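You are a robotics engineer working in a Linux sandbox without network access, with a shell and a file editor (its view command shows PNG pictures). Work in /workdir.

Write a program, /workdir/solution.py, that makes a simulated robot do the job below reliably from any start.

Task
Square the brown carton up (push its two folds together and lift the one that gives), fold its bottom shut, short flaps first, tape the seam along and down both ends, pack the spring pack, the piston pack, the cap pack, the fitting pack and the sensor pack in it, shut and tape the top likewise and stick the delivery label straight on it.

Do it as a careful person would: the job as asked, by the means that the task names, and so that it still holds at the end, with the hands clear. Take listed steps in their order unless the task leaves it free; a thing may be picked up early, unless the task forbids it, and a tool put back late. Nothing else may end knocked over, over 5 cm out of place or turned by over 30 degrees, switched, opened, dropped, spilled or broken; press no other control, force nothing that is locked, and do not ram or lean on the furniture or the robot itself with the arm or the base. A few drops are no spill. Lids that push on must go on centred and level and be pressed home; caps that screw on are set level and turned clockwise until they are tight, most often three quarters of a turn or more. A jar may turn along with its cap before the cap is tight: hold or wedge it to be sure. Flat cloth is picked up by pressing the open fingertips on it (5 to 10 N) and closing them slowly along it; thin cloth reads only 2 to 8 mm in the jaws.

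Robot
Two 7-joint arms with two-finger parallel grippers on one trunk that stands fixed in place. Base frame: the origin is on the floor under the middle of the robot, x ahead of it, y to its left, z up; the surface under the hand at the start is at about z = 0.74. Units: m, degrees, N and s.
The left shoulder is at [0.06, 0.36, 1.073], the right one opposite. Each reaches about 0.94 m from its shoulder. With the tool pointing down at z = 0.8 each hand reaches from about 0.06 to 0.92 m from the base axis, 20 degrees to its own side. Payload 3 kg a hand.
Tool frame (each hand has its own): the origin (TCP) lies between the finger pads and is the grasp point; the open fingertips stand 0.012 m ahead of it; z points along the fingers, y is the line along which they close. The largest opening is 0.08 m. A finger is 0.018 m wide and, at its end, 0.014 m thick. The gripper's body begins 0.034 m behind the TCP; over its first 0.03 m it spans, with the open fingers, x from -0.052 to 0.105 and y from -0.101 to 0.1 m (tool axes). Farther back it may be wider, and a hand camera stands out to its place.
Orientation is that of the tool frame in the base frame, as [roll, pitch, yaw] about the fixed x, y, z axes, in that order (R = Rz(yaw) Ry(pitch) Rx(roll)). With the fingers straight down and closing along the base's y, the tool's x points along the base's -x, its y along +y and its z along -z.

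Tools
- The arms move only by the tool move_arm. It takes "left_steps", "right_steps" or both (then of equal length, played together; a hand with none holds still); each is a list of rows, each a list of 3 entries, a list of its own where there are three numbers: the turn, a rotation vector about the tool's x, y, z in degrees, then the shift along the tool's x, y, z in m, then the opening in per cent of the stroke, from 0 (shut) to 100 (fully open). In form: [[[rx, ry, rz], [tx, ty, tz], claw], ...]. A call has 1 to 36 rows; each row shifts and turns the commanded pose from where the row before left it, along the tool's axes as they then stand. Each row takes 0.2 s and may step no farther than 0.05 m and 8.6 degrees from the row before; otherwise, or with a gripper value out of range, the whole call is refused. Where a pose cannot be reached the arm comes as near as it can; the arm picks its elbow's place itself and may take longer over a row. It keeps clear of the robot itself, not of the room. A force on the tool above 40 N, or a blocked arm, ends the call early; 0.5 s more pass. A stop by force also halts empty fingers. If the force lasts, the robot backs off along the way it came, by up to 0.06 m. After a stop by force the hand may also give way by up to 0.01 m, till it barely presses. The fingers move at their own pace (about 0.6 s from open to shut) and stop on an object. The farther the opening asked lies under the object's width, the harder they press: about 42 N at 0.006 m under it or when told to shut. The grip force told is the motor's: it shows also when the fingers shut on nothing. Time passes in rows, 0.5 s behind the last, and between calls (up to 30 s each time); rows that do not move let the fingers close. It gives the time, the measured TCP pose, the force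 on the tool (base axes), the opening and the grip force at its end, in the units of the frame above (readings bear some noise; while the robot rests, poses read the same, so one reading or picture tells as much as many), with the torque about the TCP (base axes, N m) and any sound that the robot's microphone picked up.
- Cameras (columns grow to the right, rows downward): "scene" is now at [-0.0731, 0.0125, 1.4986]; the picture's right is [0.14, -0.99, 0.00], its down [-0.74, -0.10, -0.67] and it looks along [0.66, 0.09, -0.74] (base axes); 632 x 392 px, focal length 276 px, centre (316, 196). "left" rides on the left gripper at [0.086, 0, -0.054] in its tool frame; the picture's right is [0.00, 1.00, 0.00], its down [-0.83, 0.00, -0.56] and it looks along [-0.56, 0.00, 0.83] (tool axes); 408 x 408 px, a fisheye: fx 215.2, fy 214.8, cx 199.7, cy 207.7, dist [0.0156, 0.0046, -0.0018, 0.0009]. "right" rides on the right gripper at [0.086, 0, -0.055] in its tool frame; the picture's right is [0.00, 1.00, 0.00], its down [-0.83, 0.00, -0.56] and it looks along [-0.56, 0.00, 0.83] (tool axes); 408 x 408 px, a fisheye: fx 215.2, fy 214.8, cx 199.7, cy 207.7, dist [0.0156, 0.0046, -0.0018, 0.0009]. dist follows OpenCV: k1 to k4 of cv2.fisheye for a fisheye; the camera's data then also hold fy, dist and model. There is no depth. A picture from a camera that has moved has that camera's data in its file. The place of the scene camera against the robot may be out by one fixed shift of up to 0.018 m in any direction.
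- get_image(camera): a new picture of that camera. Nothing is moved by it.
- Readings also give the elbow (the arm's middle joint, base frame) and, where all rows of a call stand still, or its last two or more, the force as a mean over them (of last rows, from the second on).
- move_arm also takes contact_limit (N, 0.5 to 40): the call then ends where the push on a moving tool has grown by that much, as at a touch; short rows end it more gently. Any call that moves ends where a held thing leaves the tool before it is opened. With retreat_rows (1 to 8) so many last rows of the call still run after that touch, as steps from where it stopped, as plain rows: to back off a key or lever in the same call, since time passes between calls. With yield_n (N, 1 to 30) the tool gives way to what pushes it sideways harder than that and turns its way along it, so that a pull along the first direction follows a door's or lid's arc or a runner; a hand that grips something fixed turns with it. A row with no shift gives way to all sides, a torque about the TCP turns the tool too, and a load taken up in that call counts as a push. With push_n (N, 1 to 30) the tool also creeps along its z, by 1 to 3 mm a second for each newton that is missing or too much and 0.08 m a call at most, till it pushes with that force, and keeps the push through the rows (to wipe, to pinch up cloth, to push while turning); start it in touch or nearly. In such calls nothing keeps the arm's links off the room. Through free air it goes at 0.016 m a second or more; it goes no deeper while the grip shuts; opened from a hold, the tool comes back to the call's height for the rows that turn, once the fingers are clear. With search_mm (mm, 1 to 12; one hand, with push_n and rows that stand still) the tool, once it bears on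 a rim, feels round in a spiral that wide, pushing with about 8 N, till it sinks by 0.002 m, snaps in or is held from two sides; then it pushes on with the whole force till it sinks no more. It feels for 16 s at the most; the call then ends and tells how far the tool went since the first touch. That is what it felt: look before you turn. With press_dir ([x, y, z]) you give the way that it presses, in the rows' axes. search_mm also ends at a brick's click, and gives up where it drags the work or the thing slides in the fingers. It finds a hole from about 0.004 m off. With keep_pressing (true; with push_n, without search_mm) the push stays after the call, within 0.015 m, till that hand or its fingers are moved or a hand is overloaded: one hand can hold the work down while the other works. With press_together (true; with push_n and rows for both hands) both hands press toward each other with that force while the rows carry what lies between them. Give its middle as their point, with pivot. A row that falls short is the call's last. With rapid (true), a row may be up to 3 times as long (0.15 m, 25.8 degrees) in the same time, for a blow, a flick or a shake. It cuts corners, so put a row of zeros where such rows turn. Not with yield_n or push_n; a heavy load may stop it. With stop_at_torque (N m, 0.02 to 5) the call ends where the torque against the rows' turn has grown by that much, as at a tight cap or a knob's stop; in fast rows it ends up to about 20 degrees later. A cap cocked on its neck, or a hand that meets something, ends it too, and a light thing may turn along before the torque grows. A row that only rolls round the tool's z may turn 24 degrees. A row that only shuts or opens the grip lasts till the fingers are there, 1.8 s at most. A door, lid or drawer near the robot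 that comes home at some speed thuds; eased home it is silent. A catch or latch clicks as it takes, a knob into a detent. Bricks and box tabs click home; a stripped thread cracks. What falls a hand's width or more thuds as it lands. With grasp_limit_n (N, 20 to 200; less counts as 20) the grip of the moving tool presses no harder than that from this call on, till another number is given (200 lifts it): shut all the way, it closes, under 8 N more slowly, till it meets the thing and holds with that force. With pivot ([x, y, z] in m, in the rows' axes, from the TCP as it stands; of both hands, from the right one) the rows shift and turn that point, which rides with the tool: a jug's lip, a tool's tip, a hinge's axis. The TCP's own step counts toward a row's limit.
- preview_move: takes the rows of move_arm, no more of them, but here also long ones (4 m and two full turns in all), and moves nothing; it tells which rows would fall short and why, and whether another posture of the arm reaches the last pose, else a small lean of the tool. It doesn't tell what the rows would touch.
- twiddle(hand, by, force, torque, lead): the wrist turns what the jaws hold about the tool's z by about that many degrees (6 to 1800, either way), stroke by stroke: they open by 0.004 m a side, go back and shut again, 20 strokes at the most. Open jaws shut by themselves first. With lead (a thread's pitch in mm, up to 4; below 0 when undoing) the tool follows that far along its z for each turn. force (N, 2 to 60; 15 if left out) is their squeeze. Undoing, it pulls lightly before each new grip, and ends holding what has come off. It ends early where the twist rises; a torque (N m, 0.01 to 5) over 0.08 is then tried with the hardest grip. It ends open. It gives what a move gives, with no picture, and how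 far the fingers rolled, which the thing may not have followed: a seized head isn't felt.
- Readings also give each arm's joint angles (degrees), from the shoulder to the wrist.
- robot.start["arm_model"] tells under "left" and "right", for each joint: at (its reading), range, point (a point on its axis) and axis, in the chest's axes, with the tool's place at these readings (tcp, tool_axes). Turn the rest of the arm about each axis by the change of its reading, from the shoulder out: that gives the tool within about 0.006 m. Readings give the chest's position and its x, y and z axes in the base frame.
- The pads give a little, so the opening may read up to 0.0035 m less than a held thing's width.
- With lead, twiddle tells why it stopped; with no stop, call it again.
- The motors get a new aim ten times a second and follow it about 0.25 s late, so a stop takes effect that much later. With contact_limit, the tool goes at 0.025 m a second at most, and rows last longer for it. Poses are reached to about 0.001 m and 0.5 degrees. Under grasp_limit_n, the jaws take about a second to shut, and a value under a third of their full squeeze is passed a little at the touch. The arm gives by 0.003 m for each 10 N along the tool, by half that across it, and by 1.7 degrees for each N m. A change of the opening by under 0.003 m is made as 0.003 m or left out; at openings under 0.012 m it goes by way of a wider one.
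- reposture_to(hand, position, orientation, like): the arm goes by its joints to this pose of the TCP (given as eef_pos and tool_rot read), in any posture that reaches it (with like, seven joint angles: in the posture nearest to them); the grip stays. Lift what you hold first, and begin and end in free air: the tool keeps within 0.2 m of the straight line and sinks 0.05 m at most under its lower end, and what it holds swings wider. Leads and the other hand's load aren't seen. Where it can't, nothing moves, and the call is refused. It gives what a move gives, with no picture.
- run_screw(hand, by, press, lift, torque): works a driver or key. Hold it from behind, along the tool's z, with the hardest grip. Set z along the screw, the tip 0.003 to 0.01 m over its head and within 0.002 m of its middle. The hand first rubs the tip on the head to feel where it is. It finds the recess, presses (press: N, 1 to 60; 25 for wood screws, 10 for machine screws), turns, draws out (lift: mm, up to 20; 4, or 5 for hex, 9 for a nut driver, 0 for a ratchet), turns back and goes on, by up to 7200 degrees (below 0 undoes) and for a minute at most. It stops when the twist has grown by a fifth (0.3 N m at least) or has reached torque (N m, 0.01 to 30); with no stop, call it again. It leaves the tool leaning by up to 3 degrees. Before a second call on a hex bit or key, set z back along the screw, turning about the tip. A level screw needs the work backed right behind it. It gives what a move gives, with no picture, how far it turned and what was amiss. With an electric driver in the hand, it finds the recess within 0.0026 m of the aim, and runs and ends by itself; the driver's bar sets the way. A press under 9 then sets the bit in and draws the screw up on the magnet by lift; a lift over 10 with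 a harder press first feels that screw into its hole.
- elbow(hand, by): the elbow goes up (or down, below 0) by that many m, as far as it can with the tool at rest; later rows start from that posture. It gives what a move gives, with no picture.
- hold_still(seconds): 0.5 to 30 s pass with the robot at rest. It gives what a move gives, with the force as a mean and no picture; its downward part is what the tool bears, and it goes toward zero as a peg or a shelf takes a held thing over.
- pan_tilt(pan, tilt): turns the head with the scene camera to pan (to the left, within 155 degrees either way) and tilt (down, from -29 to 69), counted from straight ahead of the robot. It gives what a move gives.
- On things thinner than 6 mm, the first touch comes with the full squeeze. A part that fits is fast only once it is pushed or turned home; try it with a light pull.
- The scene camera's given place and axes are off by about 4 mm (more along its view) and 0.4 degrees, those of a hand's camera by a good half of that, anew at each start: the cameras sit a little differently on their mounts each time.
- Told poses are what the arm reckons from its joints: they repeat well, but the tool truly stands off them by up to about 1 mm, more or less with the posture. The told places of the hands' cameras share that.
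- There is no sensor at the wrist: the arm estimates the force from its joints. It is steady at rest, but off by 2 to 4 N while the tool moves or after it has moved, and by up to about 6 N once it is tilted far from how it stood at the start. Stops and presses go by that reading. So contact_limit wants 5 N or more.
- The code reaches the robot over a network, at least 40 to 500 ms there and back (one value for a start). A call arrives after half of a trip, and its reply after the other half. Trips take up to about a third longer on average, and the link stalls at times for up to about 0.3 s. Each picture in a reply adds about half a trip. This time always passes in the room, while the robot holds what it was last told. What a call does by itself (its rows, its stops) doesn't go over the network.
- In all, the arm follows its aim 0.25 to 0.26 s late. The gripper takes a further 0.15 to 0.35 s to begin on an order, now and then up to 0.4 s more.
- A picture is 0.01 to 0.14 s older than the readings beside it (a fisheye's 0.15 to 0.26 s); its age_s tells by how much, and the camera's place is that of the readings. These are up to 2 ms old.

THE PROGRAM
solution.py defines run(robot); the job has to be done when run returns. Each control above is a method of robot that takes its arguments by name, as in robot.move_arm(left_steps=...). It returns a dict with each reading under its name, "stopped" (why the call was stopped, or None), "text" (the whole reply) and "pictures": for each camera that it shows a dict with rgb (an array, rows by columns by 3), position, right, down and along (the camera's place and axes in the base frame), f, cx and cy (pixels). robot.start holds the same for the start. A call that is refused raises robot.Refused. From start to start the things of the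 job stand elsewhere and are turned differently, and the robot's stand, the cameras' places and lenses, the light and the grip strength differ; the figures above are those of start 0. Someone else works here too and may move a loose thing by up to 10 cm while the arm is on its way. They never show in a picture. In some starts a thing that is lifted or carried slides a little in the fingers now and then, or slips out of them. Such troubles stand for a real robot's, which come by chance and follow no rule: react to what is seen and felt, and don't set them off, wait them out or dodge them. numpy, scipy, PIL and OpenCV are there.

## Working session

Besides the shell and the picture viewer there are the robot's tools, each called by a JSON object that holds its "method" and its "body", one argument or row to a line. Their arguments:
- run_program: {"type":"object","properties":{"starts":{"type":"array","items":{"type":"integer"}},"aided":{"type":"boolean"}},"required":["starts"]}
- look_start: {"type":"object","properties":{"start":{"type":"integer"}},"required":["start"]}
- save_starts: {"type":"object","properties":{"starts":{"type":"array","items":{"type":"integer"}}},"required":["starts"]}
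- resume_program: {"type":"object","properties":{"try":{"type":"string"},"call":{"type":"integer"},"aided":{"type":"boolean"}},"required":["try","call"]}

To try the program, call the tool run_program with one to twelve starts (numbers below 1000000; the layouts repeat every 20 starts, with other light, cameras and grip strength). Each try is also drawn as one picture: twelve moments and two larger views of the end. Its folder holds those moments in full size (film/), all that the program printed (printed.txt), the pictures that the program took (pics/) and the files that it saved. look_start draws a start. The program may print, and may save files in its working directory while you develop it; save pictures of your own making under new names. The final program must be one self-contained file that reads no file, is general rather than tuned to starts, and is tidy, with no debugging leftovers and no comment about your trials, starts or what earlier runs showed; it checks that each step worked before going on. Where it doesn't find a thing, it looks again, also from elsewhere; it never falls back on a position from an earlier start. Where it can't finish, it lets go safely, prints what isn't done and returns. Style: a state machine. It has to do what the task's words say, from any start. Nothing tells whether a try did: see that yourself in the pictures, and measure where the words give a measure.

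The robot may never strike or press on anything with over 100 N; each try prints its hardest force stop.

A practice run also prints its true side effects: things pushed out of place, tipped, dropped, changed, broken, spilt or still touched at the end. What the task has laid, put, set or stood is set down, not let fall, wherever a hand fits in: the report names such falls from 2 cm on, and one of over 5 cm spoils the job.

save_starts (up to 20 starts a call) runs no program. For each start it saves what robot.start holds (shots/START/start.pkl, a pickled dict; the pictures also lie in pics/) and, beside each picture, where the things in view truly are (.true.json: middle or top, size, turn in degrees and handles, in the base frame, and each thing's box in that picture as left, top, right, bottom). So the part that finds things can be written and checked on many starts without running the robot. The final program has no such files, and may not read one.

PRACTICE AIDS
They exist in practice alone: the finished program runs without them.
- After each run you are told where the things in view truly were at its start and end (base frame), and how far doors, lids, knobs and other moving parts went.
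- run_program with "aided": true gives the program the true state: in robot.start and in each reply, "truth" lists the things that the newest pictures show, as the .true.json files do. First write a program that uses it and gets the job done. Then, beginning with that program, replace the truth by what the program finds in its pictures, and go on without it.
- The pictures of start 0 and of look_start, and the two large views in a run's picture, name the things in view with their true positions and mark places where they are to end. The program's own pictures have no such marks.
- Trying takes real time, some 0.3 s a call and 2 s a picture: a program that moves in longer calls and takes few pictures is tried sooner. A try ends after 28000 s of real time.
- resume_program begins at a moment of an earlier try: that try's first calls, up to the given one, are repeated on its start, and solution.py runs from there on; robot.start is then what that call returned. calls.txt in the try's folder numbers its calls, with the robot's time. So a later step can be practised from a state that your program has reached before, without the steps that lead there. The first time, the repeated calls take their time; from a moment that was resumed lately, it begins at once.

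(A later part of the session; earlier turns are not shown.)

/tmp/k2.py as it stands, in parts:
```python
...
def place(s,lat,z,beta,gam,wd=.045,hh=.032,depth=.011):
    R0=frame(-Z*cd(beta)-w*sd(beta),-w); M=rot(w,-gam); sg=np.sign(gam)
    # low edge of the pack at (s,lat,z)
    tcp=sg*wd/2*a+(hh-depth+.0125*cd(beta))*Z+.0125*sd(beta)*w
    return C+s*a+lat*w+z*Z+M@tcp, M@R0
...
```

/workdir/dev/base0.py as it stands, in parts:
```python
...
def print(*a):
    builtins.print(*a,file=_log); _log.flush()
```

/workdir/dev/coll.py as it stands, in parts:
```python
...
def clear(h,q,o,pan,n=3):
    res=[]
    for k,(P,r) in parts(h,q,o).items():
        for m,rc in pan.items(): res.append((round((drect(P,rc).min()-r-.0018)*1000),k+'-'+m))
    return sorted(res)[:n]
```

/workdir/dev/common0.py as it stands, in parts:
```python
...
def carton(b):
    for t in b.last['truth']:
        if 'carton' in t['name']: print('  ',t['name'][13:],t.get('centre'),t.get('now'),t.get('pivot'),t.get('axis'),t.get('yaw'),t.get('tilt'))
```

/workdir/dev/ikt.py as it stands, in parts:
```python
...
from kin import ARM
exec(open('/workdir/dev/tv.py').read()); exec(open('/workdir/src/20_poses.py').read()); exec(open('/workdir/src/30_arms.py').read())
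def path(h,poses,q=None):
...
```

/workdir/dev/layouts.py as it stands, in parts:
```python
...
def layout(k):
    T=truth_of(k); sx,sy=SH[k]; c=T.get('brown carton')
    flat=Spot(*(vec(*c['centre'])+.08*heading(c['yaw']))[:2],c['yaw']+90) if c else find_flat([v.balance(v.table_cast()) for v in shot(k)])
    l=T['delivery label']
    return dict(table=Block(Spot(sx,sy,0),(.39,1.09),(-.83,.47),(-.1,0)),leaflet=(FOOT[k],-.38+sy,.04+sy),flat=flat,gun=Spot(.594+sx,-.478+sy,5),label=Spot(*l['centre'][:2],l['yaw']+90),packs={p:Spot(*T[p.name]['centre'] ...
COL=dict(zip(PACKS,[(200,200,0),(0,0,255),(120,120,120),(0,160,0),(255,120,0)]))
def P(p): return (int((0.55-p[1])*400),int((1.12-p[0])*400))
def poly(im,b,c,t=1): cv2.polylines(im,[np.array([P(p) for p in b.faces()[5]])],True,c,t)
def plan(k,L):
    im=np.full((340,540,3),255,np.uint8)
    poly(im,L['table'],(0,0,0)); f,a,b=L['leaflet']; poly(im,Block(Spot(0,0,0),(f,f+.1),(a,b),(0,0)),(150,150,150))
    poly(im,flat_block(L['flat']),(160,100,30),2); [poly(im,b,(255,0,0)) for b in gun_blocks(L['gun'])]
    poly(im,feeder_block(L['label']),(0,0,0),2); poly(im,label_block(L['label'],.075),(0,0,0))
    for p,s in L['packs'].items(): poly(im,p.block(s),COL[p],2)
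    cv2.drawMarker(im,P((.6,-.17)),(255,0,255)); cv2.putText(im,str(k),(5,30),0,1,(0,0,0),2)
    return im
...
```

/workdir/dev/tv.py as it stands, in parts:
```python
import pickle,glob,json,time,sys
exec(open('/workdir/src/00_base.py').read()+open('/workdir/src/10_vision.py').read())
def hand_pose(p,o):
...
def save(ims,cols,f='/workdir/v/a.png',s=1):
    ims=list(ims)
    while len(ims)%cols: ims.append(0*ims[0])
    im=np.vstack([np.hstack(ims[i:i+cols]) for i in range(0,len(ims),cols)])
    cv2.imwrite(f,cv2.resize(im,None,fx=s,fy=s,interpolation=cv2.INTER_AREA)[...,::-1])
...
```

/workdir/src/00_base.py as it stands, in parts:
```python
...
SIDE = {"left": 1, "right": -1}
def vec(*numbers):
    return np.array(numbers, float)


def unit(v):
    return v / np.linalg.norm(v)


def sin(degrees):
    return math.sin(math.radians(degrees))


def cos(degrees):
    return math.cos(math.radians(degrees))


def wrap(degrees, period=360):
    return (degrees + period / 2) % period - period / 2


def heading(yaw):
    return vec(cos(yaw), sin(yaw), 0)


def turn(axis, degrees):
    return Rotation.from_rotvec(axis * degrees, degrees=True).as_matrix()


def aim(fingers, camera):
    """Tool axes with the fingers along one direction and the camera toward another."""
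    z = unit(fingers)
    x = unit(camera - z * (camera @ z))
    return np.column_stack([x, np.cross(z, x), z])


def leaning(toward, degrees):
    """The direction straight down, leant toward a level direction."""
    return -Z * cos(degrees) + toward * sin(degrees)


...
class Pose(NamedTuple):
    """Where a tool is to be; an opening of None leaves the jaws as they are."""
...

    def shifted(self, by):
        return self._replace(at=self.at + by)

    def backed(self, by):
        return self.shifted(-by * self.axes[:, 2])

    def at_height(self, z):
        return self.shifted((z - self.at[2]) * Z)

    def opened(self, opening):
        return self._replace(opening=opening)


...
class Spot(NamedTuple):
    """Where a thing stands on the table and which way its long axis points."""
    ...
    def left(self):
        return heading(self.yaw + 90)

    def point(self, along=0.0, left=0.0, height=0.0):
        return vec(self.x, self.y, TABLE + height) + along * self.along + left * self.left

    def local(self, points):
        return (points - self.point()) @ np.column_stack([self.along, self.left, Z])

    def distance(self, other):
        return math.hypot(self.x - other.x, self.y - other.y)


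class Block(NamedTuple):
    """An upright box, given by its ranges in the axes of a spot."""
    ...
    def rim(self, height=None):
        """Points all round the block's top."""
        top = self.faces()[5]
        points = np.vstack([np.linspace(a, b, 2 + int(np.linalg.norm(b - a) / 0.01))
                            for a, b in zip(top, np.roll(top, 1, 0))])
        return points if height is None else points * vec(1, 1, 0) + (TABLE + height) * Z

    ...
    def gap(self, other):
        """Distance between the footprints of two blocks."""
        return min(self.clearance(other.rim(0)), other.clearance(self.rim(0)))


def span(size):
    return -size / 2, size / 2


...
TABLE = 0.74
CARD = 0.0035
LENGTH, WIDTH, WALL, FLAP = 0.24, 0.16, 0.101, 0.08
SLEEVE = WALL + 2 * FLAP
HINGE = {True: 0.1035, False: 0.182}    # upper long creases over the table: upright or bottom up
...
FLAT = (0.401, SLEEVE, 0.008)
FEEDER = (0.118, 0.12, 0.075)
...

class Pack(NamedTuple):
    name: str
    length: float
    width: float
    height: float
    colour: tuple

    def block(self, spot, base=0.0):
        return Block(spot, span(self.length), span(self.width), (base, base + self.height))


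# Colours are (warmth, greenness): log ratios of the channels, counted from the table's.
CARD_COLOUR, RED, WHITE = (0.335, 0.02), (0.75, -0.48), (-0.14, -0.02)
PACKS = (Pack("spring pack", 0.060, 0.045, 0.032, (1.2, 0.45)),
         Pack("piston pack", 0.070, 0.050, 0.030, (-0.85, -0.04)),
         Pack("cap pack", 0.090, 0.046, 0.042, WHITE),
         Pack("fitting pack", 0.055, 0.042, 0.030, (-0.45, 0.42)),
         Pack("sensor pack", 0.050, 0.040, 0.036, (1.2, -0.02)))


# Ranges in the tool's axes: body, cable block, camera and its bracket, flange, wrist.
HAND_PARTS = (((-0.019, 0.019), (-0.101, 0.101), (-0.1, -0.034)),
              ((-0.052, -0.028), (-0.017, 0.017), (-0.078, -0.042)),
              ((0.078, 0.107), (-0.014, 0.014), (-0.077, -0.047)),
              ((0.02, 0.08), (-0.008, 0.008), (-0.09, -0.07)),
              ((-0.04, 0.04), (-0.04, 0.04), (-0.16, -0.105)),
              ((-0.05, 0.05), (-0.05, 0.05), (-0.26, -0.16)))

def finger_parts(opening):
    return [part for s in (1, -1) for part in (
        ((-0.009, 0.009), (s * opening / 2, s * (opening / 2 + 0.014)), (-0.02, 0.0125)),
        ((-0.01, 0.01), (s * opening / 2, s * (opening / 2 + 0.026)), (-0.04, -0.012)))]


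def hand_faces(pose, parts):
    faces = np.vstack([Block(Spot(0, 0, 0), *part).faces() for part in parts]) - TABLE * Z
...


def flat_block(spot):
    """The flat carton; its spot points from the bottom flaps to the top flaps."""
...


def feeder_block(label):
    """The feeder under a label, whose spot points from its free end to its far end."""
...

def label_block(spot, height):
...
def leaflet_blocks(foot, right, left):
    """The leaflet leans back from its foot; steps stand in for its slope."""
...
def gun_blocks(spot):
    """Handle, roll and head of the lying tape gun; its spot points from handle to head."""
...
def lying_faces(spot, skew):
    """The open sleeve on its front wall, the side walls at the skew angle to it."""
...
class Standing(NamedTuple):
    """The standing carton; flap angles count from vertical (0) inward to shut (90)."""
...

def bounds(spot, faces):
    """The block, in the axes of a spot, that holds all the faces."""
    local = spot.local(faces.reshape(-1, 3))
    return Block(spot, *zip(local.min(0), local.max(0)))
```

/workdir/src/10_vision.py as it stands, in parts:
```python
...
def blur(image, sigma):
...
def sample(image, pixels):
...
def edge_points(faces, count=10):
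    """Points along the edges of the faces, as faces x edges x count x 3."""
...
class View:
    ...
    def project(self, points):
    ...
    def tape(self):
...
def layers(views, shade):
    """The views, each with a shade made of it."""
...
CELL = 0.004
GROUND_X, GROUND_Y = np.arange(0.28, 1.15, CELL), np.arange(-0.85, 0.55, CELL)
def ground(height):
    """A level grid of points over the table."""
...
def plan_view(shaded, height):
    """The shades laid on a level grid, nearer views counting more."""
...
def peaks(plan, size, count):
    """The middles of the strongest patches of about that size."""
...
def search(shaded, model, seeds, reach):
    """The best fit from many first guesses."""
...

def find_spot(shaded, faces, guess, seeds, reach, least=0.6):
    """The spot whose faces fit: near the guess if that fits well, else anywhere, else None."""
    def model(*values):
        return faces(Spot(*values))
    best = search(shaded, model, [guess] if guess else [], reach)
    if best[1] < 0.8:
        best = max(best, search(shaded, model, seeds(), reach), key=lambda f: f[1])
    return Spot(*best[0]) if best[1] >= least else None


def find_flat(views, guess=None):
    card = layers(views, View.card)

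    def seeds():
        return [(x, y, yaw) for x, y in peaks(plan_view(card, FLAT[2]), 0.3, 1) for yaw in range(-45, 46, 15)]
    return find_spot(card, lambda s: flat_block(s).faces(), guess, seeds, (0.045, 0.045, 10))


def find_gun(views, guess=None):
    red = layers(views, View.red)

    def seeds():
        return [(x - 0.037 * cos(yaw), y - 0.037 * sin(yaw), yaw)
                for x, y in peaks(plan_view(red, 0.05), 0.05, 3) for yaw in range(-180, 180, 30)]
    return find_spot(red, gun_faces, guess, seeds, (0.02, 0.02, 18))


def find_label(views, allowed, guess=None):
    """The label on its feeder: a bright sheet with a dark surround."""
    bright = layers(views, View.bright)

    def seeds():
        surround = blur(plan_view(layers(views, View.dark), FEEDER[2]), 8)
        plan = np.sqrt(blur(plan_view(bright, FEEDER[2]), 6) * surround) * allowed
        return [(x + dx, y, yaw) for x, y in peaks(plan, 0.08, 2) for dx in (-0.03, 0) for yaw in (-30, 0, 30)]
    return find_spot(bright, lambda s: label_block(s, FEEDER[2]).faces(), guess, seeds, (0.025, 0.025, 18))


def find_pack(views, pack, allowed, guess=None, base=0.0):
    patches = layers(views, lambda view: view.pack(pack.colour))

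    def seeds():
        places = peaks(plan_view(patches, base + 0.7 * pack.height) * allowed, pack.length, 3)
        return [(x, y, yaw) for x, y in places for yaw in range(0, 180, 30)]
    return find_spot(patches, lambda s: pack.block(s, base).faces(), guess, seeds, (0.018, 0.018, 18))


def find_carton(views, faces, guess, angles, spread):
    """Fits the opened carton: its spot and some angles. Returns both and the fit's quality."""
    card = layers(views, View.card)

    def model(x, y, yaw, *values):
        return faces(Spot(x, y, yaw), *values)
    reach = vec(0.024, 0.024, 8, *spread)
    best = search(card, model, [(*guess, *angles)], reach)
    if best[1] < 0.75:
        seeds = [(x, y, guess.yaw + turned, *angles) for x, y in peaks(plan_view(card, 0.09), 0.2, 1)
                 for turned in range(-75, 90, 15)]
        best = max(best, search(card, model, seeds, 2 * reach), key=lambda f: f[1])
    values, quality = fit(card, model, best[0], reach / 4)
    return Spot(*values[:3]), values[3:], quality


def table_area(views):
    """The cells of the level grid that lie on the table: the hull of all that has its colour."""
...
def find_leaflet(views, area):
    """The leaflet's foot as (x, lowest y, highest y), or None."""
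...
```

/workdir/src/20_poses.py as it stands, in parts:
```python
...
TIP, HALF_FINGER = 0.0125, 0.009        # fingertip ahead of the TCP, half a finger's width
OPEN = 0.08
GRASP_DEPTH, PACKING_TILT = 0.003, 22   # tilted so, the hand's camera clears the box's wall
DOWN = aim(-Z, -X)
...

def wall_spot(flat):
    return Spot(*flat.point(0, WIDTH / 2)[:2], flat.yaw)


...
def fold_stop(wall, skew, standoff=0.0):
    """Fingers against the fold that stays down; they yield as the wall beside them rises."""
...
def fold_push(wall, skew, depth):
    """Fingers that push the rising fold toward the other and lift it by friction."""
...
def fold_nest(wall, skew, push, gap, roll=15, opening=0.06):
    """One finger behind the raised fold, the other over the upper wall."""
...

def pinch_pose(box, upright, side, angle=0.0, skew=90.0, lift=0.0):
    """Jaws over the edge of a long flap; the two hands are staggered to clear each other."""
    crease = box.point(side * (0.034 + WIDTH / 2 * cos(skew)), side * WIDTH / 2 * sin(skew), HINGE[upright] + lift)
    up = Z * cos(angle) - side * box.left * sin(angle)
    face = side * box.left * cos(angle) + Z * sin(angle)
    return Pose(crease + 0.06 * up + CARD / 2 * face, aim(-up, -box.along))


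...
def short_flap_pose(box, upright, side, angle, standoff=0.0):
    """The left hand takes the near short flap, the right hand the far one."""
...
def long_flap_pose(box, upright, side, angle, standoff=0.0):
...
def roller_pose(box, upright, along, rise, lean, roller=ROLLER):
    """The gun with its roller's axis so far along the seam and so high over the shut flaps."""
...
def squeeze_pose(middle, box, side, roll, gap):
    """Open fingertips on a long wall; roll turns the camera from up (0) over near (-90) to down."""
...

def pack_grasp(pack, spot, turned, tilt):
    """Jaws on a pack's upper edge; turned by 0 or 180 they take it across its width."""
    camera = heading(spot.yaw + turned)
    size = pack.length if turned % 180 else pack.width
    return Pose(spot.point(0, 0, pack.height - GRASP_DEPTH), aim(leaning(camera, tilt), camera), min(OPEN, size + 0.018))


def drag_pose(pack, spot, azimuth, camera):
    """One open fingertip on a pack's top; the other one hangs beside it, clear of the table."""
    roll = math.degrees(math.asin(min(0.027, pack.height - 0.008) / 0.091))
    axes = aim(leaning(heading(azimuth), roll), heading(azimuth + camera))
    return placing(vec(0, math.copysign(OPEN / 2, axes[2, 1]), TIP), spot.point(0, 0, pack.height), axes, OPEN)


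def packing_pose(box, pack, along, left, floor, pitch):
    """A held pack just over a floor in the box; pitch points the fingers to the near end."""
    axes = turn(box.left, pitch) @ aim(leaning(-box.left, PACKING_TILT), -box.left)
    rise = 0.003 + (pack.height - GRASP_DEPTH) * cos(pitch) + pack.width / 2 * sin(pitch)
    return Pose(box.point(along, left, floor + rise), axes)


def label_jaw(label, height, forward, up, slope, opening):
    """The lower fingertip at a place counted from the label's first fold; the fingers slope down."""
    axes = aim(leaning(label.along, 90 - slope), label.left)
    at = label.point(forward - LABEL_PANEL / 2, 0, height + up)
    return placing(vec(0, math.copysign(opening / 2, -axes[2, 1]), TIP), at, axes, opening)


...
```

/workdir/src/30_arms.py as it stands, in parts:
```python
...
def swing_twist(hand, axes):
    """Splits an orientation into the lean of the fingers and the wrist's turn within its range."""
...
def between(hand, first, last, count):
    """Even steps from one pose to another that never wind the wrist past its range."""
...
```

```bash
cd /workdir; cat dev/ex6.py; df -h . | tail -1; ls runs/019*/ runs/049*/; cat runs/019*/log.txt | cut -c1-220 | tail -40; cat runs/018*/log.txt | cut -c1-220 | head -30
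```

```text
def main(robot):
    b=Bot(robot)
    b.look('scene'); allang(b,'start')
    p,R=b.pose('right')
    b.go(right=(p+0.02*Z,R,0.08)); allang(b,'up 2')
    b.go(right=(p+0.16*Z,R,0.08)); allang(b,'up 16')
    for i in range(4):
        b.wait(3); b.look('scene'); allang(b,'wait')
    b.look('scene','s0')
/dev/vda        252G  1.9G   80G   3% /
runs/019_start13/:
calls.txt
film
film.png
log.txt
pics
printed.txt
s0.pkl
solution.py

runs/049_start13/:
calls.txt
film
film.png
log.txt
pics
printed.txt
s5.pkl
s6.pkl
s7.pkl
s8.pkl
solution.py
start t=68.8 FL [1.6, -0.3, -0.4] FR [1.0, -0.6, 1.1] C=[0.568, -0.181, 0.742] yaw -84 tilt 0 right_wall=135
up 2 t=70.4 FL [1.8, -0.1, 0.8] FR [1.3, -1.9, -0.4] C=[0.567, -0.172, 0.742] yaw -84 tilt 0 right_wall=124.8
up 16 t=71.8 FL [0.9, 0.3, -0.7] FR [0.7, -0.1, -2.2] C=[0.566, -0.161, 0.742] yaw -84 tilt 0 left_wall=75.6 right_wall=75.6
wait t=75.4 FL [1.7, 0.9, -0.8] FR [0.3, -0.4, -0.8] C=[0.566, -0.161, 0.742] yaw -84 tilt 0 left_wall=74.2 right_wall=74.2
wait t=79.2 FL [1.8, 0.8, -0.7] FR [0.2, -0.4, -0.7] C=[0.566, -0.161, 0.742] yaw -84 tilt 0 left_wall=74.2 right_wall=74.2
wait t=83.0 FL [1.8, 0.9, -0.7] FR [0.4, -0.3, -0.6] C=[0.566, -0.161, 0.742] yaw -84 tilt 0 left_wall=74.2 right_wall=74.2
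wait t=86.8 FL [1.8, 0.9, -0.7] FR [0.4, -0.3, -0.8] C=[0.566, -0.161, 0.742] yaw -84 tilt 0 left_wall=74.2 right_wall=74.2
real 28.278472423553467
down t=27.1 FL [1.2, 2.1, -0.6] FR [0.9, -0.2, 0.0] C=[0.562, -0.138, 0.742] yaw -84 tilt 0 left_wall=2
squeeze 2 0.015 t=28.3 FL [-1.6, 14.7, 4.1] FR [3.3, -17.7, -1.4] C=[0.561, -0.131, 0.742] yaw -84 tilt 0 left_wall=2
squeeze 2 0.026 t=29.4 FL [-4.4, 25.5, 7.1] FR [4.7, -29.4, 1.3] C=[0.562, -0.126, 0.742] yaw -84 tilt 0 left_wall=2.5
squeeze 2.5 0.026 t=30.2 FL [-4.1, 25.5, 6.6] FR [4.8, -28.6, 0.5] C=[0.562, -0.126, 0.742] yaw -84 tilt 0 left_wall=2.6
squeeze 3 0.026 t=31.0 FL [-3.9, 25.4, 6.4] FR [4.9, -27.9, -0.1] C=[0.562, -0.126, 0.742] yaw -84 tilt 0 left_wall=3.4
squeeze 4 0.026 t=31.8 FL [-4.0, 25.8, 6.5] FR [5.4, -27.0, 0.5] C=[0.562, -0.125, 0.742] yaw -84 tilt 0 left_wall=4.6
squeeze 6 0.026 t=32.6 FL [-3.8, 25.6, 5.9] FR [4.8, -25.9, 0.8] C=[0.562, -0.125, 0.742] yaw -84 tilt 0 left_wall=6.4
squeeze 10 0.022 t=33.6 FL [-2.4, 24.2, 5.6] FR [5.5, -20.9, 0.1] C=[0.562, -0.126, 0.742] yaw -84 tilt 0 left_wall=10.9
squeeze 20 0.014 t=35.1 FL [0.2, 15.7, 3.0] FR [3.2, -13.9, 1.3] C=[0.562, -0.131, 0.742] yaw -84 tilt 0 left_wall=21
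squeeze 30 0.008 t=36.5 FL [0.5, 9.2, 0.7] FR [1.4, -8.8, 0.7] C=[0.562, -0.134, 0.742] yaw -84 tilt 0 left_wall=30.6
squeeze 45 0.005 t=38.1 FL [0.3, 7.1, -1.8] FR [1.6, -5.4, 2.5] C=[0.561, -0.136, 0.742] yaw -84 tilt 0 left_wall=45.4
squeeze 30 0 t=39.9 FL [0.5, 2.9, -1.3] FR [1.3, -1.4, 1.8] C=[0.561, -0.138, 0.742] yaw -84 tilt 0 left_wall=29.3
squeeze 15 0 t=41.8 FL [0.8, 2.1, -0.9] FR [1.8, -0.5, 0.7] C=[0.561, -0.137, 0.742] yaw -84 tilt 0 left_wall=12.4
squeeze 10 -0.01 t=43.0 FL [0.9, 2.1, -0.9] FR [2.0, -1.8, -0.1] C=[0.561, -0.137, 0.742] yaw -84 tilt 0 left_wall=12.4
nest t=47.5 FL [0.7, 1.4, 0.2] FR [0.1, -1.5, -2.0] C=[0.561, -0.138, 0.742] yaw -84 tilt 0 left_wall=11.9
lift 30 t=50.1 FL [0.1, 4.4, 0.4] FR [3.2, -6.9, 1.7] C=[0.561, -0.135, 0.742] yaw -84 tilt 0 left_wall=28.7
lift 50 t=52.7 FL [0.4, 6.9, -0.8] FR [1.6, -7.2, 4.9] C=[0.562, -0.134, 0.742] yaw -84 tilt 0 left_wall=47.7
lift 60 t=54.3 FL [-0.3, 10.2, 4.4] FR [0.7, -12.4, 5.7] C=[0.562, -0.134, 0.742] yaw -84 tilt 0 left_wall=57
lift 70 t=56.0 FL [-3.1, 8.9, 12.1] FR [1.3, -13.4, 8.0] C=[0.562, -0.134, 0.742] yaw -84 tilt 0 left_wall=67.3
lift 80 t=57.6 FL [-1.3, 12.3, 12.6] FR [-0.1, -12.2, 13.8] C=[0.562, -0.134, 0.742] yaw -84 tilt 0 left_wall=77.6
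lift 90 t=59.2 FL [-0.9, 14.1, 9.3] FR [-6.6, -9.2, 30.2] C=[0.562, -0.134, 0.742] yaw -84 tilt 0 left_wall=87.2
left off t=61.0 FL [1.6, -0.5, -0.1] FR [-5.0, -4.7, 29.6] C=[0.562, -0.134, 0.742] yaw -84 tilt 0 left_wall=88.4 right_wall=88.4
over 105 t=65.6 FL [0.5, 0.8, -2.1] FR [-4.2, 2.7, 32.8] C=[0.562, -0.134, 0.742] yaw -84 tilt 0 left_wall=101.9 right_wall=101.9
over 120 t=67.2 FL [1.6, -0.3, -0.4] FR [1.4, 0.3, 0.6] C=[0.564, -0.154, 0.742] yaw -84 tilt 0 left_wall=125.3 right_wall=125.3
over 135 t=68.8 FL [1.6, -0.3, -0.4] FR [1.0, -0.6, 1.1] C=[0.568, -0.181, 0.742] yaw -84 tilt 0 left_wall=135 right_wall=135
STOP t=70.5 stop= stopped in row 5 (right hand): the force on the tool passed its limit at 49 N (the readings are from after the stop); the commanded pose is now the measured one
    left [0.5244, 0.2298, 1.003] [-179.9, -0.1, 96.1] F [0.5, 1.4, -0.2] T [-0.03, 0.14, -0.15] o 0.0448 0.0 [-15.8, -7.1, 31.2, 136.4, 4.7, 49.9, -71.7]
    right [0.5691, -0.1753, 0.8672] [172.0, 0.8, -173.4] F [-0.3, 1.0, 1.2] T [-0.09, -0.02, 0.0] o 0.0739 1.1 [6.4, 17.3, 12.3, 130.9, 8.0, 30.0, 4.6]
STOP t=70.5 stopped in row 5 (right hand): the force on the tool passed  FL [0.5, 1.4, -0.2] FR [-0.3, 1.0, 1.2] C=[0.569, -0.179, 0.742] yaw -84 tilt 0 right_wall=135
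Traceback (most recent call last):
```

```bash
cd /workdir; python3 - <<'EOF'
p='src/00_base.py'; s=open(p).read()
a=s.index('class Pack('); b=s.index('# Colours are')
s=s[:a]+'''class Pack(NamedTuple):
    """A pack's measures as it lies, and its spot if that is known."""
    name: str
    length: float
    width: float
    height: float
    colour: tuple
    spot: Spot = None

    def at(self, spot):
        return self._replace(spot=spot)

    def shifted(self, by):
        return self.at(self.spot.shifted(by))

    def block(self):
        return Block(self.spot, span(self.length), span(self.width), (0, self.height))

    def ways_to_lie(self):
        a, b, c = sorted(self[1:4], reverse=True)
        return [Pack(self.name, *size, self.colour, self.spot) for size in ((a, b, c), (a, c, b), (b, c, a))]


'''+s[b:]
s=s.replace('''    def distance(self, other):''','''    def shifted(self, by):
        return Spot(self.x + by[0], self.y + by[1], self.yaw)

    def distance(self, other):''')
s=s.replace("((-0.05, 0.05), (-0.05, 0.05), (-0.26, -0.16)))","((-0.047, 0.047), (-0.047, 0.047), (-0.26, -0.16)))")
s=s.replace('''def bounds(spot, faces):''','''def on_end_faces(spot):
    """The carton on an end wall, halfway turned over, its taped bottom to the far side."""
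    return Block(spot, (-0.115, 0.07), span(WIDTH + 2 * CARD), (0, LENGTH + 2 * CARD)).faces()


def bounds(spot, faces):''')
open(p,'w').write(s)

p='src/10_vision.py'; s=open(p).read()
a=s.index('def find_spot'); b=s.index('def find_flat')
s=s[:a]+'''def best_spot(shaded, faces, guess, seeds, reach):
    """The spot whose faces fit, near the guess if that fits well, else anywhere; and how well."""
    def model(*values):
        return faces(Spot(*values))
    best = search(shaded, model, [guess] if guess else [], reach)
    if best[1] < 0.8:
        best = max(best, search(shaded, model, seeds(), reach), key=lambda f: f[1])
    return (Spot(*best[0]), best[1]) if best[1] >= 0.6 else (None, 0.0)


'''+s[b:]
s=s.replace("return find_spot(card, lambda s: flat_block(s).faces(), guess, seeds, (0.045, 0.045, 10))","return best_spot(card, lambda s: flat_block(s).faces(), guess, seeds, (0.045, 0.045, 10))[0]")
s=s.replace("return find_spot(red, gun_faces, guess, seeds, (0.02, 0.02, 18))","return best_spot(red, gun_faces, guess, seeds, (0.02, 0.02, 18))[0]")
s=s.replace("return find_spot(bright, lambda s: label_block(s, FEEDER[2]).faces(), guess, seeds, (0.025, 0.025, 18))","return best_spot(bright, lambda s: label_block(s, FEEDER[2]).faces(), guess, seeds, (0.025, 0.025, 18))[0]")
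a=s.index('def find_pack'); b=s.index('def find_carton')
s=s[:a]+'''def find_pack(views, ways, allowed):
    """Of the ways in which a pack may lie, the one that the views show, with its spot; or None."""
    patches = layers(views, lambda view: view.pack(ways[0].colour))

    def attempt(pack):
        def seeds():
            places = peaks(plan_view(patches, 0.7 * pack.height) * allowed, pack.length, 3)
            return [(x, y, yaw) for x, y in places for yaw in range(0, 180, 30)]
        spot, quality = best_spot(patches, lambda s: pack.at(s).block().faces(), pack.spot, seeds, (0.018, 0.018, 18))
        if spot and pack.spot:
            spot = spot._replace(yaw=pack.spot.yaw + wrap(spot.yaw - pack.spot.yaw, 180))
        return pack.at(spot), quality
    pack = max(map(attempt, ways), key=lambda f: f[1])[0]
    return pack if pack.spot else None


def find_packed(view, pack, box, top):
    """Where in the box the pack's colour shows, in the box's axes, or None."""
    inside = (abs(box.local(ground(0))[..., :2]) < vec(LENGTH, WIDTH) / 2).all(-1)
    plan = plan_view([(view, view.pack(pack.colour))], top) * inside
    if cv2.blur(plan, (int(pack.width / CELL),) * 2).max() < 0.5:
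        return None
    return box.local(vec(*next(peaks(plan, pack.length, 1)), TABLE + top))


def tape_cover(views, box, upright):
    """How much of the far end, the seam and the near end the views show to be taped."""
    top, end = HINGE[upright] + CARD, LENGTH / 2 + CARD
    stretches = (((end, top - 0.03), (end, top - 0.008), box.along), ((0.11, top), (-0.11, top), Z),
                 ((-end, top - 0.008), (-end, top - 0.03), -box.along))
    shares = []
    for first, last, normal in stretches:
        points = np.array([[box.point(along, left, height) for left in (-0.008, 0, 0.008)]
                           for along, height in np.linspace(first, last, 20)])
        view = max(views, key=lambda v: unit(v.eye - points.mean((0, 1))) @ normal)
        shares.append(np.mean(sample(view.tape(), view.project(points)) > 0.4))
    return shares


'''+s[b:]
open(p,'w').write(s)

p='src/20_poses.py'; s=open(p).read()
s=s.replace('''def pack_grasp(pack, spot, turned, tilt):
    """Jaws on a pack's upper edge; turned by 0 or 180 they take it across its width."""
    camera = heading(spot.yaw + turned)
    size = pack.length if turned % 180 else pack.width
    return Pose(spot.point(0, 0, pack.height - GRASP_DEPTH), aim(leaning(camera, tilt), camera), min(OPEN, size + 0.018))
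''','''def gripped_size(pack, turned):
    return pack.length if turned % 180 else pack.width


def pack_grasp(pack, turned, tilt):
    """Jaws on a pack's upper edge; turned by 0 or 180 they take it across its width."""
    camera = heading(pack.spot.yaw + turned)
    return Pose(pack.spot.point(0, 0, pack.height - GRASP_DEPTH), aim(leaning(camera, tilt), camera),
                min(OPEN, gripped_size(pack, turned) + 0.018))
''')
s=s.replace("def drag_pose(pack, spot, azimuth, camera):","def drag_pose(pack, azimuth, camera):").replace("TIP), spot.point(0, 0, pack.height), axes, OPEN)","TIP), pack.spot.point(0, 0, pack.height), axes, OPEN)")
a=s.index('def packing_pose'); b=s.index('def label_jaw')
s=s[:a]+'''def packing_pose(box, pack, along, left, floor):
    """A held pack just over a floor in the box. To get to the near end, the fingers have to point there."""
    pitch = np.interp(along, [-0.042, -0.029, -0.015], [28, 18, 0])
    axes = turn(box.left, pitch) @ aim(leaning(-box.left, PACKING_TILT), -box.left)
    rise = 0.003 + (pack.height - GRASP_DEPTH) * cos(pitch) + pack.width / 2 * sin(pitch)
    return Pose(box.point(along, left, floor + rise), axes)


def inspecting_pose(box):
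    return Pose(box.point(0, 0.03, 0.25), aim(leaning(-box.left, PACKING_TILT), -box.left), OPEN)


'''+s[b:]
s=s.replace('''def wall_spot(flat):''','''def aside_pose(side):
    return Pose(vec(0.5, 0.38 * side - 0.12, 1.1), DOWN, OPEN)


def flat_press(flat, rise):
    return Pose(flat.point(0, 0, FLAT[2] + rise), aim(-Z, -flat.along), OPEN).backed(TIP)


def wall_spot(flat):''')
s=s.replace('''def pinch_pose(''','''def hanging_pose(box, skew, lift):
    """The same grip once the sleeve hangs from that flap, now its left one."""
    at = box.point(WIDTH / 2 * cos(skew), WIDTH / 2 * sin(skew) + CARD / 2, SLEEVE - 0.022 + lift)
    return Pose(at, aim(-Z, -box.along))


def pinch_pose(''')
open(p,'w').write(s)
EOF
cat > src/40_scene.py <<'EOF'
# ---------------------------------------------------------------- planning

SHOULDER = {hand: vec(0.06, 0.36 * SIDE[hand], 1.073) for hand in HANDS}
WRIST, ARM_REACH = 0.207, 0.795         # wrist behind the TCP, and its reach from the shoulder


@functools.lru_cache
def hand_points(opening):
    """Points along the edges of all parts of a hand, in the tool's axes."""
    faces = hand_faces(Pose(vec(0, 0, 0), np.eye(3)), list(HAND_PARTS) + finger_parts(opening)).reshape(-1, 6, 4, 3)
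    edges = [np.linspace(a, b, 2 + int(np.linalg.norm(b - a) / 0.02))
             for face in faces[:, :4].reshape(-1, 4, 3) for a, b in zip(face, np.roll(face, 1, 0))]
    return np.unique(np.vstack(edges).round(4), axis=0)


def clearance(points, blocks):
    return min((block.clearance(points) for block in blocks), default=1.0)


def hand_clearance(pose, blocks):
    opening = OPEN if pose.opening is None else round(pose.opening, 3)
    return clearance(hand_points(opening) @ pose.axes.T + pose.at, blocks)


def stretch_margin(hand, pose):
    """How far the wrist stays inside the arm's reach."""
    return ARM_REACH - np.linalg.norm(pose.backed(WRIST).at - SHOULDER[hand])


def reach_margin(hand, pose):
    """Likewise, but none if the wrist would have to turn too far."""
    wrist = pose.backed(WRIST).at - SHOULDER[hand]
    twist = swing_twist(hand, pose.axes)[3] - math.degrees(math.atan2(wrist[1], wrist[0]))
    return stretch_margin(hand, pose) if abs(twist - TWIST_MIDDLE[hand]) < 155 else -1.0


def safest(options, margins, cost, enough):
    """Of the options whose margins all suffice the cheapest, else the one that lacks least."""
    best, best_margin = None, -math.inf
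    for option in sorted(options, key=cost):
        margin = enough
        for value in margins(option):
            margin = min(margin, value)
            if margin <= best_margin:
                break
        else:
            best, best_margin = option, margin
            if margin >= enough:
                break
    return best, best_margin


def spots(xs, ys, yaws):
    return [Spot(*values) for values in itertools.product(xs, ys, yaws)]


def spots_between(first, last, count):
    return [Spot(*values) for values in np.linspace(first, last, count + 1)[1:]]


class Scene:
    """Where the things on the table were last seen, and where there is room to work."""

    def __init__(self):
        self.area = self.leaflet = self.gun = self.label = None
        self.packs = {pack.name: pack for pack in PACKS}    # those not yet packed, in their order
        self.upset = set()                                  # those that may lie on another face
        self.carton = None                                  # its spot and its faces
        self.opening = self.work = self.taping = None       # where the carton is to be for each task

    def survey(self, views):
        """Finds all things and plans the work; True if they are all there."""
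        area = table_area(views)
        self.leaflet, flat = find_leaflet(views, area), find_flat(views)
        if not self.leaflet or not flat:
            return False
        self.area = area * (GROUND_X[:, None] < self.leaflet[0])
        self.carton = flat, flat_block(flat).faces()
        self.gun = find_gun(views, self.gun)
        self.label = find_label(views, self.area, self.label)
        if not self.gun or not self.label or len(self.find_packs(views, self.packs)) < len(self.packs):
            return False
        self.opening, self.work, self.taping = self.opening_spot(), self.work_spot(), self.taping_spot()
        return True

    def find_packs(self, views, names):
        """Looks for the named packs on the table and returns the names of those it finds."""
        views = [copy.copy(view) for view in views]

        def hide(*solids):
            for view, faces in itertools.product(views, solids):
                view.hide(faces)
        hide(*(block.faces() for block in (*gun_blocks(self.gun), *self.feeder_blocks())))
        if bounds(*self.carton).height[1] > 2 * FLAT[2]:
            hide(self.carton[1])
        found = []
        for name in sorted(names, key=lambda n: self.packs[n].colour == WHITE):
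            pack = self.packs[name]
            if pack.colour == WHITE:
                hide(*(other.block().faces() for other in self.packs.values() if other.spot and other != pack))
            pack = find_pack(views, pack.ways_to_lie() if name in self.upset else [pack], self.area)
            if pack and self.table_margin(pack.spot.point()[None]) > 0:
                self.packs[name] = pack
                found.append(name)
        return found

    def table_margin(self, points):
        """How far the points stay inside the table's usable part."""
        inside = cv2.distanceTransform(self.area.astype(np.uint8), cv2.DIST_L2, 3) * CELL
        cells = (points[:, 1::-1] - (GROUND_Y[0], GROUND_X[0])) / CELL
        return sample(inside, cells).min()

    def feeder_blocks(self):
        return [feeder_block(self.label), label_block(self.label, FEEDER[2])]

    def fixtures(self):
        """What has to stay in its place."""
        return self.feeder_blocks() + list(gun_blocks(self.gun)) + leaflet_blocks(*self.leaflet)

    def obstacles(self, but=None):
        packs = [pack.block() for pack in self.packs.values() if pack.spot and pack.name != but]
        return packs + [bounds(*self.carton)] + self.fixtures()

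    def opening_spot(self):
        """Where the flat carton has room to be opened."""
        fixtures, now = self.fixtures(), self.carton[0]

        def margins(flat):
            wall = wall_spot(flat)
            yield self.table_margin(wall.point()[None]) - 0.07
            yield reach_margin("left", fold_stop(wall, 2))
            for pose in (fold_nest(wall, 10, -0.015, 0.012), fold_stop(wall, 88, 0.01), fold_push(wall, 2, -0.008)):
                yield hand_clearance(pose, fixtures) + 0.004
            yield clearance(flat_block(flat).rim(0), fixtures)
            yield clearance(edge_points(lying_faces(wall, 122)).reshape(-1, 3), fixtures)
        options = spots(np.arange(0.56, 0.72, 0.01), np.arange(-0.36, -0.04, 0.005), (0, -8, 8))
        return safest(options, margins, lambda s: abs(s.x - 0.59) + abs(s.y - now.y) + 0.003 * abs(s.yaw), 0.015)[0]

    def work_spot(self):
        """Where the standing carton is folded, turned over and packed."""
        fixtures = self.fixtures()

        def margins(box):
            yield self.table_margin(box.point()[None]) - 0.085
            yield stretch_margin("left", packing_pose(box, PACKS[0], -0.042, -0.015, 0.007)) - 0.02
            for side in (1, -1):
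                for pose in (squeeze_pose(box.point(0.045, 0, 0.092), box, side, 0, 0.015),
                             squeeze_pose(box.point(-0.045, 0, 0.165), box, side, -180, 0.015),
                             squeeze_pose(box.point(0.05, 0, 0.168), box, side, -90, 0.015),
                             long_flap_pose(box, True, side, -42, 0.02), short_flap_pose(box, True, side, 0, 0.012)):
                    yield hand_clearance(pose, fixtures) + 0.005
            yield clearance(Standing(box, True, left=-45, right=-45).faces().reshape(-1, 3), fixtures) - 0.02
        options = spots(np.arange(0.55, 0.67, 0.01), np.arange(-0.3, -0.04, 0.01), (0,))
        return safest(options, margins, lambda s: s.distance(Spot(0.58, -0.18, 0)), 0.01)[0]

    def taping_spot(self):
        """Where the gun gets at both ends; the nearer the robot, the more the box has to turn."""
        fixtures = self.fixtures()

        def margins(box):
            yield self.table_margin(box.point(-0.078)[None]) - 0.01
            yield clearance(Standing(box, True, 90, 90, 90, 90).faces().reshape(-1, 3), fixtures) - 0.03
            far = roller_pose(box, True, 0.145, -0.055, 8)
            yield stretch_margin("right", far)
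            yield hand_clearance(far, leaflet_blocks(*self.leaflet)) + 0.005
            yield clearance(box.point(0.245, 0, 0.145)[None], fixtures) + 0.005
        options = [Spot(x, y, np.interp(x, [0.53, 0.65], [28, 16]))
                   for x in np.arange(0.53, 0.66, 0.01) for y in np.arange(-0.26, -0.1, 0.01)]
        return safest(options, margins, lambda s: s.distance(Spot(0.6, -0.2, 0)), 0.015)[0]

    def work_zones(self):
        """The room that the carton and the hands at work on it will take up, the open box's last."""
        way = [flat_block(spot) for spot in spots_between(self.carton[0], self.opening, 3)]
        return way + [Block(self.opening, (-0.135, 0.135), (-0.25, 0.255), (0, 0.001)),
                      Block(self.taping, (-0.17, 0.19), span(0.23), (0, 0.001)),
                      Block(self.work, (-0.17, 0.19), span(0.28), (0, 0.2))]

    def grasp(self, pack, blocks, for_packing):
        """The best way to take a pack, as (turn, tilt), or None."""
        def margins(option):
            pose = pack_grasp(pack, *option)
            yield reach_margin("left", pose)
            yield hand_clearance(pose, blocks)

        def cost(option):
            twist = swing_twist("left", pack_grasp(pack, *option).axes)[3]
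            return abs(option[1] - 10) + 30 * (option[0] % 180 > 0) + abs(twist) / 10
        turns = (0, 180) if for_packing or pack.length > 0.065 else (0, 90, 180, 270)
        tilts = (PACKING_TILT,) if for_packing else (0, PACKING_TILT, 40, -20)
        option, margin = safest(itertools.product(turns, tilts), margins, cost, 0.008)
        return option if margin > 0.003 else None

    def packable(self, pack, box_zone, moved=None):
        """Whether the pack can be taken when its turn comes, maybe with another one moved."""
        packs = {**self.packs, **({moved.name: moved} if moved else {})}
        later = list(packs.values())[list(packs).index(pack.name) + 1:]
        return bool(self.grasp(pack, [other.block() for other in later] + [box_zone] + self.fixtures(), True))

    def in_the_way(self, pack, zones):
        return any(zone.gap(pack.block()) < 0 for zone in zones) or not self.packable(pack, zones[-1])

    def staged(self, pack, grasp, zones):
        """The pack at a place outside the zones from which it can be packed, or None."""
        now, blocks = pack.spot, self.obstacles(pack.name)
        ready = [other for other in self.packs.values() if other != pack and not self.in_the_way(other, zones)]

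        def margins(moved):
            block, pose = moved.block(), pack_grasp(moved, *grasp)
            yield reach_margin("left", pose)
            yield hand_clearance(pose, blocks)
            yield min(zone.gap(block) for zone in zones[-4:])
            yield min(other.gap(block) for other in blocks + zones[:-4]) - 0.015
            yield self.table_margin(block.rim()) - 0.01
            for other in [moved] + ready:
                yield 1.0 if self.packable(other, zones[-1], moved) else -1.0
        places = [s for s in spots(np.arange(0.38, 0.86, 0.02), np.arange(-0.05, 0.5, 0.02), (0,))
                  if clearance(s.point()[None], zones + blocks) > 0.03 and self.table_margin(s.point()[None]) > 0.035]
        options = [pack.at(s._replace(yaw=now.yaw + turned)) for s in places for turned in range(-180, 180, 45)]
        moved, margin = safest(options, margins, lambda p: p.spot.distance(now) + abs(p.spot.yaw - now.yaw) / 1500, 0.008)
        return moved if margin > 0.003 else None

    def drag(self, pack):
        """The hand, the pose and the shift that draw a hemmed-in pack into the open, or None."""
        blocks = self.obstacles(pack.name)

        def has_room(shift):
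            block, halfway = pack.shifted(shift).block(), pack.shifted(shift / 2).block()
            return (self.table_margin(block.rim()) > 0.01 and min(other.gap(block) for other in blocks) > -0.003
                    and min(other.gap(halfway) for other in blocks if other.height[0] < 0.05) > -0.008)

        def margins(option):
            hand, pose, shift = option
            for share in (0, 1, 0.5):
                yield reach_margin(hand, pose.shifted(share * shift)) + 0.004
                yield hand_clearance(pose.shifted(share * shift), blocks)
        costs = {}
        for shift in (length * heading(way) for length in (0.035, 0.06, 0.09, 0.12) for way in range(60, 301, 20)):
            if has_room(shift):
                freed = self.grasp(pack.shifted(shift), blocks, False)
                if freed or shift[0] < -0.03:
                    costs[tuple(shift)] = shift[0] + 1.2 * np.linalg.norm(shift) + (not freed)
        touches = [(hand, drag_pose(pack, azimuth, camera))
                   for hand in HANDS for azimuth in range(0, 360, 15) for camera in (90, -90)]
        options = [(hand, pose, vec(*shift)) for hand, pose in touches
                   if min(margins((hand, pose, vec(0, 0, 0)))) > 0.002 for shift in costs]
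        option, margin = safest(options, margins, lambda o: costs[tuple(o[2])], 0.008)
        return option if margin > 0.002 else None

    def route(self, hand, start, goal, load=0.0):
        """Up, across over all that stands on the table, and down; a load hangs so far below."""
        blocks = self.obstacles()
        for height in np.arange(min(max(start.at[2], goal.at[2]), 1.16), 1.17, 0.02):
            way = [start.at_height(height), goal.at_height(height)]
            poses = between(hand, *way, 12)
            below = np.array([p.at + 0.05 * heading(a) - load * Z for p in poses for a in range(0, 360, 45)])
            if min(hand_clearance(p, blocks) for p in poses) > 0.015 and (not load or clearance(below, blocks) > 0.01):
                break
        return way + [goal]
EOF
cat > dev/plant.py <<'EOF'
__name__='x'
exec(open('/workdir/dev/layouts.py').read())
for f in ('20_poses','30_arms','40_scene'): exec(open(f'/workdir/src/{f}.py').read())
def scene(L):
    s=Scene(); s.leaflet=L['leaflet']; s.gun=L['gun']; s.label=L['label']; s.packs={p.name:p.at(sp) for p,sp in L['packs'].items()}; s.carton=(L['flat'],flat_block(L['flat']).faces())
    t=L['table']; g=ground(0); loc=t.spot.local(g)
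    s.area=((loc[...,0]>t.along[0])&(loc[...,1]>t.left[0])&(loc[...,1]<t.left[1])&(g[...,0]<s.leaflet[0])).astype(np.uint8)
    return s
_safest=safest; M=[]
def safest(*a):
    r=_safest(*a); M.append(r[1]); return r
C={p.name:c for p,c in COL.items()}
def room(s,todo,zones,im):
    for p in todo:
        g=s.grasp(p,s.obstacles(p.name),False); to=g and s.staged(p,g,zones)
        if to: print(p.name[:3],g,end=' '); break
    else:
        for p in todo:
            d=s.drag(p)
            if d: to=p.shifted(d[2]); print('DRAG',d[0][0],p.name[:3],np.round(d[2][:2],2),end=' '); break
        else:
            if todo: print('STUCK',[p.name for p in todo],end=' ')
            return False
    cv2.line(im,P(p.spot.point()),P(to.spot.point()),C[p.name]); s.packs[p.name]=to; return True
ims=[]
for k in (map(int,sys.argv[2:])):
    L=layout(k); s=scene(L); t0=time.time(); M.clear()
    s.opening,s.work,s.taping=o,w,t=s.opening_spot(),s.work_spot(),s.taping_spot(); print(k,*[np.round(x,2) for x in (o,w,t)],np.round(M,3),'%.1fs'%(time.time()-t0),end=' ')
    im=plan(k,L); zones=s.work_zones()
    for z in zones[3:]: poly(im,z,(255,150,255))
    for it in range(12):
        if not room(s,[p for p in s.packs.values() if s.in_the_way(p,zones)],zones,im): break
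    for p in s.packs.values(): cv2.fillPoly(im,[np.array([P(q) for q in p.block().faces()[5]])],C[p.name])
    s.carton=w,Standing(w,True,90,-42,-42).faces(); print('|',end=' ')
    for it in range(12):
        if not s.packs: break
        p=next(iter(s.packs.values()))
        if s.grasp(p,s.obstacles(p.name),True): del s.packs[p.name]
        elif not room(s,[p],zones[-1:],im): break
    print('%.1fs'%(time.time()-t0)); ims.append(im)
save(ims,4,sys.argv[1],s=.85)
EOF
python3 dev/plant.py v/b.png 0 1 2 3 4 5 6 7 8 9 > /tmp/p1.txt & python3 dev/plant.py v/c.png 10 11 12 13 14 15 16 17 18 19 > /tmp/p2.txt; wait; cat /tmp/p1.txt /tmp/p2.txt
```

```text
0 [ 0.56 -0.12  8.  ] [ 0.58 -0.18  0.  ] [ 0.6 -0.2 21. ] [0.006 0.01  0.015] 5.7s 10 [ 0.56 -0.15 -8.  ] [ 0.58 -0.18  0.  ] [ 0.6 -0.2 21. ] [0.015 0.01  0.015] 1.2s Traceback (most recent call last):
  File "/workdir/dev/plant.py", line 29, in <module>
    im=plan(k,L); zones=s.work_zones()
  File "<string>", line 17, in plan
TypeError: Pack.block() takes 1 positional argument but 2 were given
Traceback (most recent call last):
  File "/workdir/dev/plant.py", line 29, in <module>
    im=plan(k,L); zones=s.work_zones()
  File "<string>", line 17, in plan
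TypeError: Pack.block() takes 1 positional argument but 2 were given
```

```bash
cd /workdir; sed -i 's/poly(im,p.block(s),COL\[p\],2)/poly(im,p.at(s).block(),COL[p],2)/' dev/layouts.py
python3 dev/plant.py v/b.png 0 1 2 3 4 5 6 7 8 9 > /tmp/p1.txt & python3 dev/plant.py v/c.png 10 11 12 13 14 15 16 17 18 19 > /tmp/p2.txt; wait; cat /tmp/p1.txt /tmp/p2.txt
```

```text
0 [ 0.56 -0.12  8.  ] [ 0.58 -0.18  0.  ] [ 0.6 -0.2 21. ] [0.006 0.01  0.015] 5.8s spr (270, 0) fit (0, 22) sen (270, 22) DRAG l cap [-0.06 -0.1 ] spr (270, 0) cap (180, 0) | 12.9s
1 [ 0.63 -0.26  0.  ] [ 0.64 -0.12  0.  ] [ 0.64 -0.2  17.  ] [0.015 0.01  0.015] 0.3s spr (180, 0) fit (180, 0) DRAG l cap [-0.08 -0.03] cap (0, 0) DRAG r sen [-0.06 -0.02] sen (90, 40) | 14.1s
2 [ 0.59 -0.21  0.  ] [ 0.58 -0.18  0.  ] [ 0.6 -0.2 21. ] [0.015 0.01  0.015] 0.2s spr (180, 0) fit (180, 0) sen (180, 22) DRAG l cap [-0.01 -0.06] spr (270, 0) | 6.9s
3 [ 0.63 -0.21  0.  ] [ 0.64 -0.12  0.  ] [ 0.64 -0.2  17.  ] [0.015 0.01  0.015] 0.3s spr (180, 0) STUCK ['sensor pack'] | STUCK ['sensor pack'] 3.7s
4 [ 0.59 -0.11  0.  ] [ 0.59 -0.18  0.  ] [ 0.6 -0.2 21. ] [0.015 0.01  0.015] 0.4s spr (180, 0) | 1.4s
5 [ 0.56 -0.25 -8.  ] [ 0.56 -0.22  0.  ] [ 0.6 -0.2 21. ] [0.013 0.01  0.015] 6.5s spr (0, 0) fit (90, 0) sen (90, 0) DRAG l cap [-0.04  0.  ] cap (180, -20) | 13.0s
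6 [ 0.59 -0.31  0.  ] [ 0.59 -0.18  0.  ] [ 0.6 -0.2 21. ] [0.015 0.01  0.015] 0.0s spr (180, 0) DRAG l cap [-0.05 -0.08] cap (180, 0) DRAG r fit [-0.12  0.  ] fit (180, 40) | 5.1s
7 [ 0.58 -0.21  0.  ] [ 0.57 -0.21  0.  ] [ 0.53 -0.2  28.  ] [0.004 0.01  0.015] 3.9s fit (0, 0) sen (270, 22) DRAG l cap [-0.02 -0.03] | 5.7s
8 [ 0.59 -0.26  0.  ] [ 0.59 -0.18  0.  ] [ 0.6 -0.2 21. ] [0.015 0.01  0.015] 0.1s fit (180, 22) sen (0, 0) DRAG l cap [-0.06 -0.02] spr (270, 0) cap (180, 0) | 3.6s
9 [ 0.59 -0.21  0.  ] [ 0.59 -0.18  0.  ] [ 0.6 -0.2 21. ] [0.015 0.01  0.015] 0.1s spr (180, 0) sen (0, 22) | 1.5s
10 [ 0.56 -0.15 -8.  ] [ 0.58 -0.18  0.  ] [ 0.6 -0.2 21. ] [0.015 0.01  0.015] 1.4s pis (0, 0) cap (0, 0) sen (180, 22) DRAG l spr [-0.04  0.  ] | 6.3s
11 [ 0.59 -0.29  0.  ] [ 0.58 -0.18  0.  ] [ 0.6 -0.2 21. ] [0.015 0.01  0.015] 0.0s spr (0, 0) DRAG l cap [-0.04  0.  ] cap (180, 0) DRAG r fit [-0.03  0.01] DRAG r fit [ 0.01 -0.03] fit (90, 40) | 6.8s
12 [ 0.59 -0.16  8.  ] [ 0.58 -0.18  0.  ] [ 0.55 -0.2  26.  ] [0.004 0.01  0.015] 3.7s pis (0, 22) fit (270, 22) | 5.2s
13 [ 0.59 -0.21  0.  ] [ 0.58 -0.18  0.  ] [ 0.6 -0.2 21. ] [0.015 0.01  0.015] 0.2s sen (180, 0) DRAG l cap [-0.04  0.  ] | 3.6s
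14 [ 0.56 -0.21  8.  ] [ 0.56 -0.22  0.  ] [ 0.6 -0.2 21. ] [0.009 0.007 0.015] 4.9s spr (180, 0) sen (0, 0) DRAG l cap [-0.01 -0.06] DRAG l cap [-0.03 -0.02] cap (0, 22) | 14.5s
15 [ 0.59 -0.21  0.  ] [ 0.59 -0.18  0.  ] [ 0.6 -0.2 21. ] [0.015 0.01  0.015] 0.0s spr (180, 0) fit (180, 0) DRAG l cap [-0.02 -0.03] cap (0, 40) DRAG r sen [-0.04  0.  ] sen (270, 0) | 5.0s
16 [ 0.59 -0.26  0.  ] [ 0.59 -0.18  0.  ] [ 0.6 -0.2 21. ] [0.015 0.01  0.015] 0.0s spr (180, 0) pis (0, 40) fit (90, 40) sen (180, 22) | 3.7s
17 [ 0.59 -0.16  0.  ] [ 0.58 -0.18  0.  ] [ 0.6 -0.2 21. ] [0.015 0.01  0.015] 0.1s spr (0, 0) fit (0, 0) sen (0, 22) DRAG l cap [-0.03  0.01] cap (0, 40) | 3.3s
18 [ 0.59 -0.16  0.  ] [ 0.59 -0.18  0.  ] [ 0.6 -0.2 21. ] [0.015 0.01  0.015] 0.0s spr (0, 0) sen (270, 22) DRAG l cap [-0.03 -0.02] spr (270, 0) cap (0, 40) | 3.6s
19 [ 0.59 -0.26  0.  ] [ 0.58 -0.18  0.  ] [ 0.6 -0.2 21. ] [0.015 0.01  0.015] 0.2s spr (270, 0) sen (90, 22) | 4.5s
```

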